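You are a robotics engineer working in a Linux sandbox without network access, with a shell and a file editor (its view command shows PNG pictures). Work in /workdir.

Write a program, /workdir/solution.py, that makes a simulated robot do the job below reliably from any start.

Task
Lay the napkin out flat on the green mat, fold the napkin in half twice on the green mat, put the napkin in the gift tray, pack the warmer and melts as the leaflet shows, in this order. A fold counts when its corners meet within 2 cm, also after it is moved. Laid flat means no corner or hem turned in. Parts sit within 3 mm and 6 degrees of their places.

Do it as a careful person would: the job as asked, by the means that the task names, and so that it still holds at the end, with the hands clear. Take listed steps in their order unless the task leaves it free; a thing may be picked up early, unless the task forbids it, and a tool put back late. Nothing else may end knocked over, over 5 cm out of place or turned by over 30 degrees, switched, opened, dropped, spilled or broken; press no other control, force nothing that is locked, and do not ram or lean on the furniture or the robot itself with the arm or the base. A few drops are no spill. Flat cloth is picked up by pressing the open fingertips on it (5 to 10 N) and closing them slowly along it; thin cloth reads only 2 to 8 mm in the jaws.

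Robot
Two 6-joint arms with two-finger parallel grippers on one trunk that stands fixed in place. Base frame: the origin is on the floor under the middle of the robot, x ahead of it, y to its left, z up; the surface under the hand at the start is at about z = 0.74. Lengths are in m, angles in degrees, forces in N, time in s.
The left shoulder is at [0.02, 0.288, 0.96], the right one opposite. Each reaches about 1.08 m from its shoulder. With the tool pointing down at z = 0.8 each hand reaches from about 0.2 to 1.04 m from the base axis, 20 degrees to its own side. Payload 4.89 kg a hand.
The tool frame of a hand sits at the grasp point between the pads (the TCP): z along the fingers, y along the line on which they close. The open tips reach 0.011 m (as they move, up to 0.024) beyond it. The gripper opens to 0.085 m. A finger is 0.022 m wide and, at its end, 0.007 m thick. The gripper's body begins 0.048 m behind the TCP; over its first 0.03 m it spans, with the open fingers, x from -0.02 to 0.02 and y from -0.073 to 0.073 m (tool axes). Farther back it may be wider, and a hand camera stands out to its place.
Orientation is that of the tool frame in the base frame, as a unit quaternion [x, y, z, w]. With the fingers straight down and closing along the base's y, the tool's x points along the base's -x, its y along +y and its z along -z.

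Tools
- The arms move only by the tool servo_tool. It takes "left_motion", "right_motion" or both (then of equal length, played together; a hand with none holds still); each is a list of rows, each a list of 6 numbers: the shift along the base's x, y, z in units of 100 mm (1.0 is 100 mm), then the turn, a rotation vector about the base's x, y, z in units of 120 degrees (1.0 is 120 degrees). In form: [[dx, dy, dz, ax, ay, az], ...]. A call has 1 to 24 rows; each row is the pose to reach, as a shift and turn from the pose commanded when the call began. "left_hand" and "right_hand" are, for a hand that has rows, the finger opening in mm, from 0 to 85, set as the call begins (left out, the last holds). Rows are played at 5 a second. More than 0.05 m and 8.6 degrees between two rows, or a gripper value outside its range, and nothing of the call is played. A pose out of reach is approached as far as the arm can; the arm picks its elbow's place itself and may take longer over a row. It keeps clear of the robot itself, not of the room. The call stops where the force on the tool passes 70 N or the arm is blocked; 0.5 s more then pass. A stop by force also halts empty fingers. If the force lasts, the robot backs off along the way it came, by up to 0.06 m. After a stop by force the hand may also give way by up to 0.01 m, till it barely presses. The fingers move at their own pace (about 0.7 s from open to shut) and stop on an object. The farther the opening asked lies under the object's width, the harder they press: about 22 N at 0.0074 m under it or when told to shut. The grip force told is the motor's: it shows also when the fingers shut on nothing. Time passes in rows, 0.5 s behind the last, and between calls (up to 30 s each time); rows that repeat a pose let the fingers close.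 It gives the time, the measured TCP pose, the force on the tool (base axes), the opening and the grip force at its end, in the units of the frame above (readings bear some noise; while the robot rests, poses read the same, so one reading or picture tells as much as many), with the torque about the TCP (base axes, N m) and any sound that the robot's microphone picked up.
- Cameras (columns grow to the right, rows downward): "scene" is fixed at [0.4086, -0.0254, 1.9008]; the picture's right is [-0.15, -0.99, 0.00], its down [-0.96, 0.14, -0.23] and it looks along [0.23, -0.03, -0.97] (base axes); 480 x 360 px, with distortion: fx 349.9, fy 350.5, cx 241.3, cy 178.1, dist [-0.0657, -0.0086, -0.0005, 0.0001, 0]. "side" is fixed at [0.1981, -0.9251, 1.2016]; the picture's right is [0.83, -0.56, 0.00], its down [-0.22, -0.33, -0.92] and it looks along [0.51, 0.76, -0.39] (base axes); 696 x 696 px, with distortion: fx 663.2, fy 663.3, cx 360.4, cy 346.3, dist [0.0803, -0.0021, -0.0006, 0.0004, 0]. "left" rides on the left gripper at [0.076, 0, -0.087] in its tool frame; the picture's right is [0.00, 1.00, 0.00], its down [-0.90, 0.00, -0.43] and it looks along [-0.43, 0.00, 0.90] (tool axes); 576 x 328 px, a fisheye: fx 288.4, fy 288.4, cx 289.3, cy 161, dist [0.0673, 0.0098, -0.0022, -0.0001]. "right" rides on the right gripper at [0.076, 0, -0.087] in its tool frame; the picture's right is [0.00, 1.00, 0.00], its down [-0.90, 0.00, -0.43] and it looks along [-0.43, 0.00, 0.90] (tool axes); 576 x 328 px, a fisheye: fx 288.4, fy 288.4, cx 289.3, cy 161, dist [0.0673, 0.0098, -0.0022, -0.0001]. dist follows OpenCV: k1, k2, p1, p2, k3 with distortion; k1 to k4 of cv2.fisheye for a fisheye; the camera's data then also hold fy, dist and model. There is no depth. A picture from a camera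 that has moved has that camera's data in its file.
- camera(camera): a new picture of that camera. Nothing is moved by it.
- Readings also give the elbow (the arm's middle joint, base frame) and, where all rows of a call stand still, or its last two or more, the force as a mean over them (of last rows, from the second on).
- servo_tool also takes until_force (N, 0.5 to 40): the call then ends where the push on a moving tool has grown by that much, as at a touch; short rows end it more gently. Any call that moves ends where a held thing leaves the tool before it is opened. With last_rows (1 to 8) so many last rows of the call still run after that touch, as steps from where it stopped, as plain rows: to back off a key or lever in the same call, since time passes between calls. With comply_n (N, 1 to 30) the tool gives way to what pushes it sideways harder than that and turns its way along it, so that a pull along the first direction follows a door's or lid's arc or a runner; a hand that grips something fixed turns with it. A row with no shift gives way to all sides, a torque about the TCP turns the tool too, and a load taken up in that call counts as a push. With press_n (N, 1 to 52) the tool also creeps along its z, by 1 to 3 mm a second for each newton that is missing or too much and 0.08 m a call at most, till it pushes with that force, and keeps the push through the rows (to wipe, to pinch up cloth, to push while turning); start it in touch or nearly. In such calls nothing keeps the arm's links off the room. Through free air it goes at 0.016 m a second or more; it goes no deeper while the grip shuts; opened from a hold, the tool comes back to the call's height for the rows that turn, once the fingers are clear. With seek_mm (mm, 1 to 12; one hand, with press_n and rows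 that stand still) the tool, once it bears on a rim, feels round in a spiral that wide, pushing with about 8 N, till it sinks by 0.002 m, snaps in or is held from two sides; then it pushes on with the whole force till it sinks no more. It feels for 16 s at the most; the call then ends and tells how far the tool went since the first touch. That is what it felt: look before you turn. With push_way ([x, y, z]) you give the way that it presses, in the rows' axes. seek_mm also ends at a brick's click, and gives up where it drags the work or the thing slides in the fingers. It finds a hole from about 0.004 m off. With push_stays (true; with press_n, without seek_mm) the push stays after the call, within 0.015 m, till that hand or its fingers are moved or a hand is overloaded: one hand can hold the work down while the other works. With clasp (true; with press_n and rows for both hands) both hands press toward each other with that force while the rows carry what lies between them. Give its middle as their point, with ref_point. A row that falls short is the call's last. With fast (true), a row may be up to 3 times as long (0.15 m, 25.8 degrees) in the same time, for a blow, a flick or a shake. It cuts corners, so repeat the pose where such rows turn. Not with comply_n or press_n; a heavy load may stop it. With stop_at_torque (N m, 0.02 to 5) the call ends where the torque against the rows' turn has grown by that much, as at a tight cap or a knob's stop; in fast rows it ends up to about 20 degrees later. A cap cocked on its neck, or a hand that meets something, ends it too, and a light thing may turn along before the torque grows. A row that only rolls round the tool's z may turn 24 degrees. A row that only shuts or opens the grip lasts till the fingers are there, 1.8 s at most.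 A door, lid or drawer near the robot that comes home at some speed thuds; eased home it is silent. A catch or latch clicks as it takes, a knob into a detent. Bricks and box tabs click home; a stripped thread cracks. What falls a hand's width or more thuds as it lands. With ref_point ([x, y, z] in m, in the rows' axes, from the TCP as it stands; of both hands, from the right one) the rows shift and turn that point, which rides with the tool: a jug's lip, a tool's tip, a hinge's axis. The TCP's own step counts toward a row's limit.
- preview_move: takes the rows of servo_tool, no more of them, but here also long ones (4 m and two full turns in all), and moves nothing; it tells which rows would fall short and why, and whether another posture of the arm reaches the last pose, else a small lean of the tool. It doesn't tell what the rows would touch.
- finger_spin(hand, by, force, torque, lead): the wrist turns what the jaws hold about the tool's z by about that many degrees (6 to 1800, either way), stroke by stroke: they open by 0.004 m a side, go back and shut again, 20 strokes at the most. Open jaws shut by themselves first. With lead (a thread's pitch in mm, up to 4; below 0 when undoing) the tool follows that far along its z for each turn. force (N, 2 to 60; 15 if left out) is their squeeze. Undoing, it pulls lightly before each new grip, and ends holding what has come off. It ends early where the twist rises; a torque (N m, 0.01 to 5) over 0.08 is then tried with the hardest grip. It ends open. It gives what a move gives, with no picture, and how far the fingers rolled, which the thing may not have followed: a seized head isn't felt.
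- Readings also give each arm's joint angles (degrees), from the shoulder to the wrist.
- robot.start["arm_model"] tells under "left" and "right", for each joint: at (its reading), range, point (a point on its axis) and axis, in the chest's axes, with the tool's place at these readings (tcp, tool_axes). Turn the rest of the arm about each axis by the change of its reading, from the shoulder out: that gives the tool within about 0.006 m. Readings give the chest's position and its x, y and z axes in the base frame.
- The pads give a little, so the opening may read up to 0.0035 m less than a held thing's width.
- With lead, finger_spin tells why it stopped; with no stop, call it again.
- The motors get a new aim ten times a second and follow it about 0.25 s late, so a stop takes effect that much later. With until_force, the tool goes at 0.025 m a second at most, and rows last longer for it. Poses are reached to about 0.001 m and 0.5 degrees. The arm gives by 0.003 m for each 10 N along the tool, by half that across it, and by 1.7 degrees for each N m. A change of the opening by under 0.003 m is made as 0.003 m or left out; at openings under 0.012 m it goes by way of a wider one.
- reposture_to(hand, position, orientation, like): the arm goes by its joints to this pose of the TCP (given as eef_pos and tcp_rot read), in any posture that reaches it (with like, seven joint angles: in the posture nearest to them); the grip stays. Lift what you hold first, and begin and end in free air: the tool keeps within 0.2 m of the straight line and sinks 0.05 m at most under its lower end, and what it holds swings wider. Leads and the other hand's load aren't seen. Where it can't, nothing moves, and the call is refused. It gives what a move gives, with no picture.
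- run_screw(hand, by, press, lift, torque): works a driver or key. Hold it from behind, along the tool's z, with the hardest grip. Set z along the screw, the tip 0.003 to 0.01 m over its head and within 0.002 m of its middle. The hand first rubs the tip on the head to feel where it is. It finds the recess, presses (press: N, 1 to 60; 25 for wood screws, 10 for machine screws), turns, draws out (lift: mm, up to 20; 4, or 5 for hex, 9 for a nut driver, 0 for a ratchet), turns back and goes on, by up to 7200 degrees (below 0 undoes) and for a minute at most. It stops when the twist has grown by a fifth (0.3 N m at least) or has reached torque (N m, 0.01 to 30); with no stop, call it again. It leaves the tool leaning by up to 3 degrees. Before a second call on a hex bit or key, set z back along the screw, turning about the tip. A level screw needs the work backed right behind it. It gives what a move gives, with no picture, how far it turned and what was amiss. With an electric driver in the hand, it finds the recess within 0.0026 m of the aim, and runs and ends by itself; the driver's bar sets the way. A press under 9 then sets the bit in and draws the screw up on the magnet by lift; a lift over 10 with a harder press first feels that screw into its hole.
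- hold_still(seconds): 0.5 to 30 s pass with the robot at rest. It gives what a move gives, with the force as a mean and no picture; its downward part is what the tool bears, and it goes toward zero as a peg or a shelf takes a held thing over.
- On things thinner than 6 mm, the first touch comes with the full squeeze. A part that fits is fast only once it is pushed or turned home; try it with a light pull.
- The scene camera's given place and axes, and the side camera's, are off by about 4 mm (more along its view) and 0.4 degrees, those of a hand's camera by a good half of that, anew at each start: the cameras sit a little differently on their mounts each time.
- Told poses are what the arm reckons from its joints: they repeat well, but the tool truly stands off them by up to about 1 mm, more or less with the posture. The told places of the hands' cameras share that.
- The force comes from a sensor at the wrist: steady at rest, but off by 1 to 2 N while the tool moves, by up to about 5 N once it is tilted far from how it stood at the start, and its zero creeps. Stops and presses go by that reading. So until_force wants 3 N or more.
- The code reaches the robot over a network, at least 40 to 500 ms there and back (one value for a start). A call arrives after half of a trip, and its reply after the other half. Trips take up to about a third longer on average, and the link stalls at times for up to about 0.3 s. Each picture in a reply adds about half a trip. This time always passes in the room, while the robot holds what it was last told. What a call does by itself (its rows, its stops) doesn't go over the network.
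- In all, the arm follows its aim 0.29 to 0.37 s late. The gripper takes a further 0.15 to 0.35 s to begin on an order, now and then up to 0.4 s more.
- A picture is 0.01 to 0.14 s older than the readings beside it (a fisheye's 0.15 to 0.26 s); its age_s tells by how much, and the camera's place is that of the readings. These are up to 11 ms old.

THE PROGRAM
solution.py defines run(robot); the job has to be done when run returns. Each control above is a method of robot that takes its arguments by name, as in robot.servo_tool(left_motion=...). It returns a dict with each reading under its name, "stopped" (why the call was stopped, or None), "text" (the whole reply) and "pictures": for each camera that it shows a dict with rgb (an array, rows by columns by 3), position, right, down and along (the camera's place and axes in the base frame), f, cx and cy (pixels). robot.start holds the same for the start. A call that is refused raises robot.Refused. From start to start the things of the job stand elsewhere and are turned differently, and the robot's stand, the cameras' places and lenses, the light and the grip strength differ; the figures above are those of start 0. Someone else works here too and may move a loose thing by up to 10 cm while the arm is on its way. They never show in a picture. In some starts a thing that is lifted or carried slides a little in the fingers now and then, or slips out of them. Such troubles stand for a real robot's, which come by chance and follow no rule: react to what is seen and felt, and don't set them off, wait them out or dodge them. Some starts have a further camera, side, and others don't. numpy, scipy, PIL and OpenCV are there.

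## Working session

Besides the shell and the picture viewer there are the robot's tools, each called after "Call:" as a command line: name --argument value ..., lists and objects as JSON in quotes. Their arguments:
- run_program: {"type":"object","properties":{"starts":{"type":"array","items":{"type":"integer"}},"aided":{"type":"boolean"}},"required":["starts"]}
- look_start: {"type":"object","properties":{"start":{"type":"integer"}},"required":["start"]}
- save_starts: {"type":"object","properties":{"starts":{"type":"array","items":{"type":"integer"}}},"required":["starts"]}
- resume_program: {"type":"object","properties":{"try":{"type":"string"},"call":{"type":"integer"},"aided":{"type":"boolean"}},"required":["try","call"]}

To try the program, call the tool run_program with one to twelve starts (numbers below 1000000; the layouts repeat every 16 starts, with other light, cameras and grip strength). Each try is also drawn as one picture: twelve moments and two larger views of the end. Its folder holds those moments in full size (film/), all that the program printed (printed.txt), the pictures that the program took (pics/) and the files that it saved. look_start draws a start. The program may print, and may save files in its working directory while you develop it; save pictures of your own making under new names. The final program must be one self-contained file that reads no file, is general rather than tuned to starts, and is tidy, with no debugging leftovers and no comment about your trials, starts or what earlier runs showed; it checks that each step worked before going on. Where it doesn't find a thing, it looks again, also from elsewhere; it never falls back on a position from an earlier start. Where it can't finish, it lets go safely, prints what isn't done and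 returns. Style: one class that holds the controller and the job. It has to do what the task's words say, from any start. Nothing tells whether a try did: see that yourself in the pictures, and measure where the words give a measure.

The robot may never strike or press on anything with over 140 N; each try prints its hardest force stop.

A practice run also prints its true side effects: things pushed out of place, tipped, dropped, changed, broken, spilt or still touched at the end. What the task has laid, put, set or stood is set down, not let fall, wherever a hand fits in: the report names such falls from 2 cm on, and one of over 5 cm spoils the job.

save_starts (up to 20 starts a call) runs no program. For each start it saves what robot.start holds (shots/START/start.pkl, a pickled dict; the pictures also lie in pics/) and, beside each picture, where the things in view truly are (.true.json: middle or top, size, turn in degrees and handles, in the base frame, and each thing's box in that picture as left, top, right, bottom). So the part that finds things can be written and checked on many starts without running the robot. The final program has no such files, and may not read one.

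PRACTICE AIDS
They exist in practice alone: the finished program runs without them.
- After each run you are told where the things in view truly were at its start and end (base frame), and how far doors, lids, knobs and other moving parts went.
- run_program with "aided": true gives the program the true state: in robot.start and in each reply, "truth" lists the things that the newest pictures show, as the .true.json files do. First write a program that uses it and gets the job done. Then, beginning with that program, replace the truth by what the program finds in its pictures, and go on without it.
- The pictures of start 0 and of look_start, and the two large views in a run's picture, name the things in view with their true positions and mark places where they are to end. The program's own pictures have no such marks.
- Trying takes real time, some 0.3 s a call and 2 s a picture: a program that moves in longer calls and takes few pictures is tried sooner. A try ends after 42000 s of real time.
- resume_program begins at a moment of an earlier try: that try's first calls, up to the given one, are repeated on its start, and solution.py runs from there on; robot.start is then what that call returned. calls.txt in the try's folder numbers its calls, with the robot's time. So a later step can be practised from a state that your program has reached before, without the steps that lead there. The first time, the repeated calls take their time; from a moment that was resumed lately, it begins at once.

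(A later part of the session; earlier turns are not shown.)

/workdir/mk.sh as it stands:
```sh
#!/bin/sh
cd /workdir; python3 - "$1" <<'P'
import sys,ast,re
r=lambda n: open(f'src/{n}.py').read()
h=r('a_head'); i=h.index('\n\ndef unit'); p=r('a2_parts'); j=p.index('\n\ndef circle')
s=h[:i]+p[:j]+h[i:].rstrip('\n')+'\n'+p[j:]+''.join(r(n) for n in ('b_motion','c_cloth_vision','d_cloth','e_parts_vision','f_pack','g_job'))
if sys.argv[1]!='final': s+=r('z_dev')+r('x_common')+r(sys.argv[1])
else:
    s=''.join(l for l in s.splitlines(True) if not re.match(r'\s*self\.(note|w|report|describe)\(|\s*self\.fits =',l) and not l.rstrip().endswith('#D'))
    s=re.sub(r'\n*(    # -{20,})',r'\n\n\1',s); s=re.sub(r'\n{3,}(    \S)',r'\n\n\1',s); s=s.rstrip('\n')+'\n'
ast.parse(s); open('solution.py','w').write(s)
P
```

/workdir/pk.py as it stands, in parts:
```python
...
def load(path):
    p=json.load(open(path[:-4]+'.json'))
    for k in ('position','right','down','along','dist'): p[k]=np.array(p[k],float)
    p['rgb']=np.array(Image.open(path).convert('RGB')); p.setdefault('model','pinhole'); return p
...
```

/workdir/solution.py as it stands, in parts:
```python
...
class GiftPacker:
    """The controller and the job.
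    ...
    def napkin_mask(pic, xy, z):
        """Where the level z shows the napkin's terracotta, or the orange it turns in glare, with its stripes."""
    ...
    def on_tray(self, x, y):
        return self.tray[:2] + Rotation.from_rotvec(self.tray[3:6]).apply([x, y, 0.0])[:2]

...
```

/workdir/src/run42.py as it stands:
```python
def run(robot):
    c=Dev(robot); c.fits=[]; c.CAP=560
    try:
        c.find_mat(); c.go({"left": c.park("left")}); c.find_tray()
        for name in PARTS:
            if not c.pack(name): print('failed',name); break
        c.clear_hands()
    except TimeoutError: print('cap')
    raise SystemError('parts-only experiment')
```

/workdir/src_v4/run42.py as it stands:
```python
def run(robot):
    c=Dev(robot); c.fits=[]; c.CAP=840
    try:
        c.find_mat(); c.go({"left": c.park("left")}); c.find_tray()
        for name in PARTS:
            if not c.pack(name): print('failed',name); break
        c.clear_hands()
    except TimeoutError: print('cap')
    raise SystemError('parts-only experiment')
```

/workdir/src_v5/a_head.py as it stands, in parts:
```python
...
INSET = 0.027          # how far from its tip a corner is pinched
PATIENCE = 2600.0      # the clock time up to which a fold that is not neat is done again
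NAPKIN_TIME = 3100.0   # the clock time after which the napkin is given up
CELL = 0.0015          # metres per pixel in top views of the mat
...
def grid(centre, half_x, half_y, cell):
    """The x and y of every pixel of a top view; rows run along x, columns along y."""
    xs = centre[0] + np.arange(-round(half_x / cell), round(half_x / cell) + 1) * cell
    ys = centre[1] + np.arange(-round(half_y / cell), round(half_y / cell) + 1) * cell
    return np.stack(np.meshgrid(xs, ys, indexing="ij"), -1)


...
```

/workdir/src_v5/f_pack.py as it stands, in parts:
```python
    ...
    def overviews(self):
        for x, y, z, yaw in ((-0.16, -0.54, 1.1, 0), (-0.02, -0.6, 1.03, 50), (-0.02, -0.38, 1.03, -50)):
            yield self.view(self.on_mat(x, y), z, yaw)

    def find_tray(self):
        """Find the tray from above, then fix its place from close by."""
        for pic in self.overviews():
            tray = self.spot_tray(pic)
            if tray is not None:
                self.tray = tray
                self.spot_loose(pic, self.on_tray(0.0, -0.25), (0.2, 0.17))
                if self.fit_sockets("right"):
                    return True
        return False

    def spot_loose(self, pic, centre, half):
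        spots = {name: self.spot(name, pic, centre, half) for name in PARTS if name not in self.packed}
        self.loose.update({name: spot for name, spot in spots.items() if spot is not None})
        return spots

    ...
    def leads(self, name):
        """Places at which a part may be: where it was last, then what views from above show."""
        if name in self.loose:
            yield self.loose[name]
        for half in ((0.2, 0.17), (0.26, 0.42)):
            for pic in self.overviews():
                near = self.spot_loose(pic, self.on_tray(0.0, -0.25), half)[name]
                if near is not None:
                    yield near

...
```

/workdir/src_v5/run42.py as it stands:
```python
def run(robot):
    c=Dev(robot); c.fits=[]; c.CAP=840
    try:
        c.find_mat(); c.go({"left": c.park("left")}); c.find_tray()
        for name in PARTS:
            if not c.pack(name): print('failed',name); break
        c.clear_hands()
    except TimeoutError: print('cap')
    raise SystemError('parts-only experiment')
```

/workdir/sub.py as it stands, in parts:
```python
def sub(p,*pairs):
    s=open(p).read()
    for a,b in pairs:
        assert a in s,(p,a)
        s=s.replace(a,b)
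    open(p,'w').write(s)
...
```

View /workdir/m311.png

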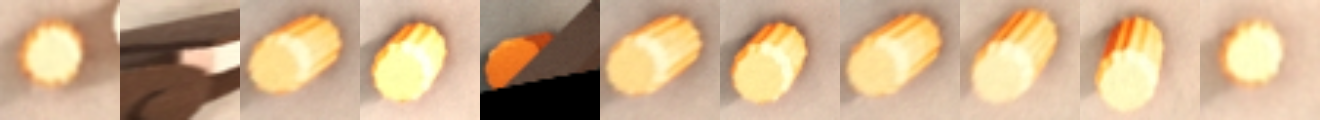

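```bash
cd /workdir; python3 - <<'P'
from sub import sub
sub('src/f_pack.py',
('''                self.spot_loose(pic, self.on_tray(0.0, -0.25), (0.2, 0.17))''','''                self.spot_loose(pic)'''),
('''    def spot_loose(self, pic, centre, half):
        spots''','''    def spot_loose(self, pic, wide=False):
        """Note where a picture shows the loose parts: beside the tray, or if wide also in it and all round."""
        centre, half = self.on_tray(0.0, -0.25 if wide else -0.27), (0.26, 0.42) if wide else (0.2, 0.152)
        spots'''),
('''        for half in ((0.2, 0.17), (0.26, 0.42)):
            for pic in self.overviews():
                near = self.spot_loose(pic, self.on_tray(0.0, -0.25), half)[name]''','''        for wide in (False, True):
            for pic in self.overviews():
                near = self.spot_loose(pic, wide)[name]'''))
P
grep -n "spot_loose" src/[a-gxz]_*.py; ./mk.sh final; python3 lint.py | head -2; cp solution.py final_v6.py; sed -i 's/c.CAP=560/c.CAP=480/' src/run42.py; ./mk.sh run42
```

```text
src/f_pack.py:31:                self.spot_loose(pic)
src/f_pack.py:36:    def spot_loose(self, pic, wide=False):
src/f_pack.py:65:                near = self.spot_loose(pic, wide)[name]
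undefined attrs {'profile'}
1678 lines; >120: 0 max 120
```

Call:
run_program --starts '[310,309,311,304]' --aided true

```text
start 310: the program crashed; ended at 385 s after 253 calls; force stops 0; side effects: none; picture: runs/068_start310/film.png
truly, at the start (base frame, m): napkin middle [0.755, 0.252, 0.764], its own corners [[0.655, 0.276, 0.741], [0.73, 0.193, 0.741], [0.729, 0.229, 0.793], [0.885, 0.303, 0.742]], 22% lying open; green mat top [0.748, 0.298, 0.74], turned -90.0 degrees; gift tray top [0.635, -0.057, 0.758], turned -90.0 degrees; beeswax tealight middle [0.589, -0.227, 0.764], turned -90.0 degrees; melt warmer middle [0.787, -0.236, 0.781], turned 34.0 degrees; warmer dish middle [0.8, -0.36, 0.762], turned -44.0 degrees; pink wax melt middle [0.679, -0.362, 0.762], turned -90.0 degrees; green wax melt middle [0.679, -0.222, 0.762], turned -90.0 degrees; orange wax melt middle [0.605, -0.279, 0.762], turned 71.0 degrees; purple wax melt middle [0.679, -0.292, 0.762], turned -90.0 degrees; red wax melt middle [0.654, -0.439, 0.755], turned 4.0 degrees; gift board middle [0.686, -0.172, 0.746], turned -90.0 degrees; gift tray middle [0.682, -0.057, 0.765], turned -90.0 degrees
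truly, at the end (base frame, m): napkin middle [0.755, 0.252, 0.764], its own corners [[0.655, 0.276, 0.741], [0.73, 0.193, 0.741], [0.729, 0.229, 0.793], [0.885, 0.303, 0.742]], 22% lying open; green mat top [0.748, 0.298, 0.74], turned -90.0 degrees; gift tray top [0.634, -0.056, 0.758], turned -90.0 degrees; beeswax tealight middle [0.785, -0.001, 0.77], turned -60.0 degrees; melt warmer middle [0.785, -0.002, 0.794], turned 34.0 degrees; warmer dish middle [0.786, -0.002, 0.826], turned -45.0 degrees; pink wax melt middle [0.76, -0.076, 0.775], turned -60.0 degrees; green wax melt middle [0.761, -0.129, 0.775], turned -90.0 degrees; orange wax melt middle [0.812, -0.076, 0.775], turned 48.0 degrees; purple wax melt middle [0.812, -0.129, 0.775], turned -90.0 degrees; red wax melt middle [0.787, -0.003, 0.836], turned 49.0 degrees; gift board middle [0.686, -0.172, 0.746], turned -90.0 degrees; gift tray middle [0.681, -0.056, 0.765], turned -90.0 degrees
Traceback (most recent call last):
  File "solution.py", line 1852, in run
    raise SystemError('parts-only experiment')
SystemError: parts-only experiment

start 309: the program crashed; ended at 435 s after 289 calls; force stops 0; side effects: none; picture: runs/068_start309/film.png
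truly, at the start (base frame, m): napkin middle [0.742, 0.257, 0.763], its own corners [[0.656, 0.305, 0.742], [0.71, 0.211, 0.741], [0.683, 0.242, 0.76], [0.885, 0.238, 0.741]], 21% lying open; green mat top [0.798, 0.248, 0.74], turned -90.0 degrees; gift tray top [0.685, -0.107, 0.758], turned -90.0 degrees; beeswax tealight middle [0.638, -0.277, 0.764], turned -90.0 degrees; melt warmer middle [0.804, -0.285, 0.781], turned 76.0 degrees; warmer dish middle [0.87, -0.397, 0.762], turned -110.0 degrees; pink wax melt middle [0.728, -0.265, 0.762], turned -11.0 degrees; green wax melt middle [0.657, -0.376, 0.762], turned -68.0 degrees; orange wax melt middle [0.888, -0.315, 0.762], turned -149.0 degrees; purple wax melt middle [0.716, -0.315, 0.762], turned -23.0 degrees; red wax melt middle [0.624, -0.474, 0.756], turned 122.0 degrees; gift board middle [0.736, -0.222, 0.746], turned -90.0 degrees; gift tray middle [0.732, -0.107, 0.765], turned -90.0 degrees
truly, at the end (base frame, m): napkin middle [0.742, 0.257, 0.763], its own corners [[0.656, 0.305, 0.742], [0.71, 0.211, 0.741], [0.683, 0.242, 0.76], [0.885, 0.238, 0.741]], 21% lying open; green mat top [0.798, 0.248, 0.74], turned -90.0 degrees; gift tray top [0.683, -0.109, 0.758], turned -90.0 degrees; beeswax tealight middle [0.835, -0.053, 0.77], turned -90.0 degrees; melt warmer middle [0.835, -0.054, 0.794], turned 76.0 degrees; warmer dish middle [0.836, -0.054, 0.826], turned -110.0 degrees; pink wax melt middle [0.81, -0.129, 0.775], turned -159.0 degrees; green wax melt middle [0.81, -0.181, 0.775], turned -68.0 degrees; orange wax melt middle [0.861, -0.129, 0.775], turned -174.0 degrees; purple wax melt middle [0.86, -0.182, 0.775], turned -73.0 degrees; red wax melt middle [0.836, -0.055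, 0.836], turned 64.0 degrees; gift board middle [0.736, -0.222, 0.746], turned -90.0 degrees; gift tray middle [0.73, -0.109, 0.765], turned -90.0 degrees
Traceback (most recent call last):
  File "solution.py", line 1852, in run
    raise SystemError('parts-only experiment')
SystemError: parts-only experiment

start 311: the program crashed; ended at 325 s after 209 calls; force stops 0; side effects: none; picture: runs/068_start311/film.png
truly, at the start (base frame, m): napkin middle [0.651, 0.195, 0.762], its own corners [[0.554, 0.209, 0.753], [0.63, 0.126, 0.741], [0.599, 0.167, 0.77], [0.681, 0.287, 0.742]], 19% lying open; green mat top [0.698, 0.148, 0.74], turned -90.0 degrees; gift tray top [0.585, -0.207, 0.758], turned -90.0 degrees; beeswax tealight middle [0.539, -0.363, 0.764], turned -86.0 degrees; melt warmer middle [0.755, -0.407, 0.781], turned -123.0 degrees; warmer dish middle [0.719, -0.497, 0.762], turned -90.0 degrees; pink wax melt middle [0.655, -0.426, 0.762], turned -83.0 degrees; green wax melt middle [0.598, -0.374, 0.762], turned 23.0 degrees; orange wax melt middle [0.559, -0.512, 0.762], turned -90.0 degrees; purple wax melt middle [0.592, -0.44, 0.762], turned -55.0 degrees; red wax melt middle [0.482, -0.431, 0.762], turned 47.0 degrees; gift board middle [0.636, -0.322, 0.746], turned -90.0 degrees; gift leaflet middle [0.928, -0.344, 0.873], turned -91.0 degrees; gift tray middle [0.632, -0.207, 0.765], turned -90.0 degrees; blue t-shirt middle [0.827, -0.697, 0.775], its own corners (two of the hem, then the upper outer ends) [[0.747, -0.692, 0.742], [0.822, -0.674, 0.741], [0.844, -0.795, 0.741], [0.766, -0.624, 0.743]], the middle of its top edge [0.919, -0.749, 0.742], 17% lying open
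truly, at the end (base frame, m): napkin middle [0.651, 0.195, 0.762], its own corners [[0.554, 0.209, 0.753], [0.63, 0.126, 0.741], [0.599, 0.167, 0.77], [0.681, 0.287, 0.742]], 19% lying open; green mat top [0.698, 0.148, 0.74], turned -90.0 degrees; gift tray top [0.585, -0.207, 0.758], turned -90.0 degrees; beeswax tealight middle [0.736, -0.152, 0.77], turned -26.0 degrees; melt warmer middle [0.737, -0.152, 0.794], turned -123.0 degrees; warmer dish middle [0.737, -0.151, 0.826], turned -90.0 degrees; pink wax melt middle [0.712, -0.226, 0.775], turned -53.0 degrees; green wax melt middle [0.712, -0.278, 0.775], turned 23.0 degrees; orange wax melt middle [0.763, -0.226, 0.775], turned -115.0 degrees; purple wax melt middle [0.763, -0.278, 0.775], turned -55.0 degrees; red wax melt middle [0.737, -0.151, 0.836], turned 47.0 degrees; gift board middle [0.636, -0.322, 0.746], turned -90.0 degrees; gift tray middle [0.632, -0.207, 0.765], turned -90.0 degrees; gift leaflet middle [0.928, -0.344, 0.873], turned -91.0 degrees
Traceback (most recent call last):
  File "solution.py", line 1852, in run
    raise SystemError('parts-only experiment')
SystemError: parts-only experiment

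start 304: the program crashed; ended at 343 s after 210 calls; force stops 0; side effects: none; picture: runs/068_start304/film.png
truly, at the start (base frame, m): napkin middle [0.656, 0.025, 0.761], its own corners [[0.571, 0.098, 0.744], [0.616, -0.027, 0.741], [0.626, 0.018, 0.798], [0.782, -0.001, 0.741]], 22% lying open; green mat top [0.698, 0.098, 0.74], turned -90.0 degrees; gift tray top [0.585, -0.257, 0.758], turned -90.0 degrees; beeswax tealight middle [0.576, -0.491, 0.764], turned 82.0 degrees; melt warmer middle [0.647, -0.421, 0.781], turned 72.0 degrees; warmer dish middle [0.765, -0.538, 0.762], turned 105.0 degrees; pink wax melt middle [0.69, -0.522, 0.762], turned -168.0 degrees; green wax melt middle [0.548, -0.424, 0.762], turned -122.0 degrees; orange wax melt middle [0.72, -0.461, 0.762], turned 161.0 degrees; purple wax melt middle [0.635, -0.543, 0.762], turned 88.0 degrees; red wax melt middle [0.494, -0.531, 0.762], turned -80.0 degrees; gift board middle [0.636, -0.372, 0.746], turned -90.0 degrees; gift tray middle [0.632, -0.257, 0.765], turned -90.0 degrees
truly, at the end (base frame, m): napkin middle [0.656, 0.025, 0.761], its own corners [[0.571, 0.098, 0.744], [0.616, -0.027, 0.741], [0.626, 0.018, 0.798], [0.782, -0.001, 0.741]], 22% lying open; green mat top [0.698, 0.098, 0.74], turned -90.0 degrees; gift tray top [0.585, -0.257, 0.758], turned -90.0 degrees; beeswax tealight middle [0.737, -0.201, 0.77], turned 82.0 degrees; melt warmer middle [0.736, -0.201, 0.794], turned 72.0 degrees; warmer dish middle [0.737, -0.201, 0.826], turned 105.0 degrees; pink wax melt middle [0.712, -0.276, 0.775], turned -138.0 degrees; green wax melt middle [0.712, -0.329, 0.775], turned -122.0 degrees; orange wax melt middle [0.762, -0.276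, 0.775], turned 135.0 degrees; purple wax melt middle [0.763, -0.328, 0.775], turned 88.0 degrees; red wax melt middle [0.737, -0.201, 0.836], turned -80.0 degrees; gift board middle [0.636, -0.372, 0.746], turned -90.0 degrees; gift tray middle [0.632, -0.257, 0.765], turned -90.0 degrees
Traceback (most recent call last):
  File "solution.py", line 1852, in run
    raise SystemError('parts-only experiment')
SystemError: parts-only experiment
```

```bash
cd /workdir; ./mk.sh final; cmp solution.py final_v6.py && echo restored; grep " P \(orange\|green\|pink\)" runs/068_start310/log.txt | sed 's/\[(np.*)\]//' | cut -c1-170 | head -30
```

```text
restored
[255s c262.4] P orange melt stance None  TRUE [0.605, -0.279, 0.762] 0
[266s c275.8] P orange melt stance [605.0, -279.4, 764.4] tilt 1  TRUE [0.605, -0.279, 0.762] 0 err [-0.0, -0.4, 2.4]
[270s c279.6] P orange melt last [604.5, -279.6, 764.4] tilt 1 0.85 TRUE [0.605, -0.279, 0.762] 0 err [-0.5, -0.6, 2.4]
[280s c288.3] P orange melt held [821.7, -82.5, 824.1] tilt 10 [-0.2 -0.4 -1.9] TRUE [0.822, -0.082, 0.823] 0 err [-0.3, -0.5, 1.1]
[307s c309.2] P orange melt check [811.8, -77.3, 777.3] tilt 2 [-0.2  0.1  1.8] 0.67 TRUE [0.812, -0.076, 0.775] 0 err [-0.2, -1.3, 2.3]
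[315s c318.4] P green melt stance [678.6, -222.2, 763.6] tilt 1  TRUE [0.679, -0.222, 0.762] 0 err [-0.4, -0.2, 1.6]
[319s c322.1] P green melt last [678.4, -222.3, 763.6] tilt 1 0.83 TRUE [0.679, -0.222, 0.762] 0 err [-0.6, -0.3, 1.6]
[327s c329.4] P green melt held [772.4, -129.0, 814.2] tilt 1 [-0.6 -0.8  0.1] TRUE [0.772, -0.128, 0.814] 1 err [0.4, -1.0, 0.2]
[340s c344.2] P green melt check [760.6, -129.9, 774.9] tilt 2 [ 0.2 -1.  -0.6] 0.7 TRUE [0.761, -0.129, 0.775] 0 err [-0.4, -0.9, -0.1]
[348s c353.1] P pink melt stance [678.5, -362.7, 764.2] tilt 1  TRUE [0.679, -0.362, 0.762] 0 err [-0.5, -0.7, 2.2]
[350s c356.6] P pink melt last [678.3, -362.6, 764.2] tilt 1 0.81 TRUE [0.679, -0.362, 0.762] 0 err [-0.7, -0.6, 2.2]
[360s c365.6] P pink melt held [769.7, -72.4, 832.8] tilt 1 [-0.1 -0.3 -0.6] TRUE [0.769, -0.072, 0.833] 0 err [0.7, -0.4, -0.2]
[373s c381.7] P pink melt check [760.1, -77.4, 776.7] tilt 0 [ 0.1 -0.5  1.2] 0.66 TRUE [0.76, -0.076, 0.775] 0 err [0.1, -1.4, 1.7]
```

```bash
cd /workdir; sed -i 's/^PATIENCE = 2600.0/PATIENCE = 4000.0/; s/^NAPKIN_TIME = 3100.0/NAPKIN_TIME = 4600.0/' src/a_head.py; ./mk.sh final; cp solution.py final_v7.py; python3 lint.py | head -2; diff solution.py tested_066.py; grep -n -i "truth\|open(\|imwrite\|pickle\|self\.note\|self\.w(\|SystemError\|start [0-9]\|trial\|^import\|^from\|^class\|^def run" solution.py; sed -n 1,12p solution.py; python3 - <<'P'
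import numpy as np, solution as S
from pk import load
from scipy import ndimage
pic=load('runs/066_start306/pics/312_right.png'); pic['free']=np.full(pic['rgb'].shape[:2],255,np.uint8)
xy=S.grid(np.array([.728,-.202]),.22,.35,S.CELL)
print('napkin blob in 306 (needs > 0.025):',round(ndimage.distance_transform_edt(S.GiftPacker.napkin_mask(pic,xy,S.TABLE+.025)).max()*S.CELL,3), callable(S.run))
P
```

```text
undefined attrs {'profile'}
1678 lines; >120: 0 max 120
21,22c21,22
< PATIENCE = 4000.0      # the clock time up to which a fold that is not neat is done again
< NAPKIN_TIME = 4600.0   # the clock time after which the napkin is given up
---
> PATIENCE = 2600.0      # the clock time up to which a fold that is not neat is done again
> NAPKIN_TIME = 1150.0   # the clock time after which the napkin is given up
441c441
<         """Where the level z shows the napkin's terracotta, or the orange it turns in glare, with its stripes."""
---
>         """Where the level z shows the napkin's terracotta, with the stripes between."""
444,446c444
<         red, yellow = tints(rgb)
<         glaring = (rgb[..., 0] > 210) & (red > 0.3) & (red > 0.58 * yellow)
<         strong = seen & (terracotta(rgb) | glaring) & (rgb[..., 0] > 45)
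---
>         strong = seen & terracotta(rgb) & (rgb[..., 0] > 45)
1333c1331
<                 self.spot_loose(pic)
---
>                 self.spot_loose(pic, self.on_tray(0.0, -0.25), (0.2, 0.17))
1338,1340c1336
<     def spot_loose(self, pic, wide=False):
<         """Note where a picture shows the loose parts: beside the tray, or if wide also in it and all round."""
<         centre, half = self.on_tray(0.0, -0.25 if wide else -0.27), (0.26, 0.42) if wide else (0.2, 0.152)
---
>     def spot_loose(self, pic, centre, half):
1364c1360
<         for wide in (False, True):
---
>         for half in ((0.2, 0.17), (0.26, 0.42)):
1366c1362
<                 near = self.spot_loose(pic, wide)[name]
---
>                 near = self.spot_loose(pic, self.on_tray(0.0, -0.25), half)[name]
2:from collections import namedtuple
3:from functools import partial
5:import cv2
6:import numpy as np
7:from scipy import ndimage, optimize
8:from scipy.spatial.distance import pdist
9:from scipy.spatial.transform import Rotation
39:class Part(namedtuple("Part", "profile rims hue vivid seat mouth hold")):
176:class Shape:
281:class GiftPacker:
1677:def run(robot):
"""Spread, fold and pack a napkin, then pack a melt warmer and its wax melts into a gift tray."""
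from collections import namedtuple
from functools import partial

import cv2
import numpy as np
from scipy import ndimage, optimize
from scipy.spatial.distance import pdist
from scipy.spatial.transform import Rotation

HANDS = ("left", "right")
TABLE = 0.74
napkin blob in 306 (needs > 0.025): 0.054 True
```

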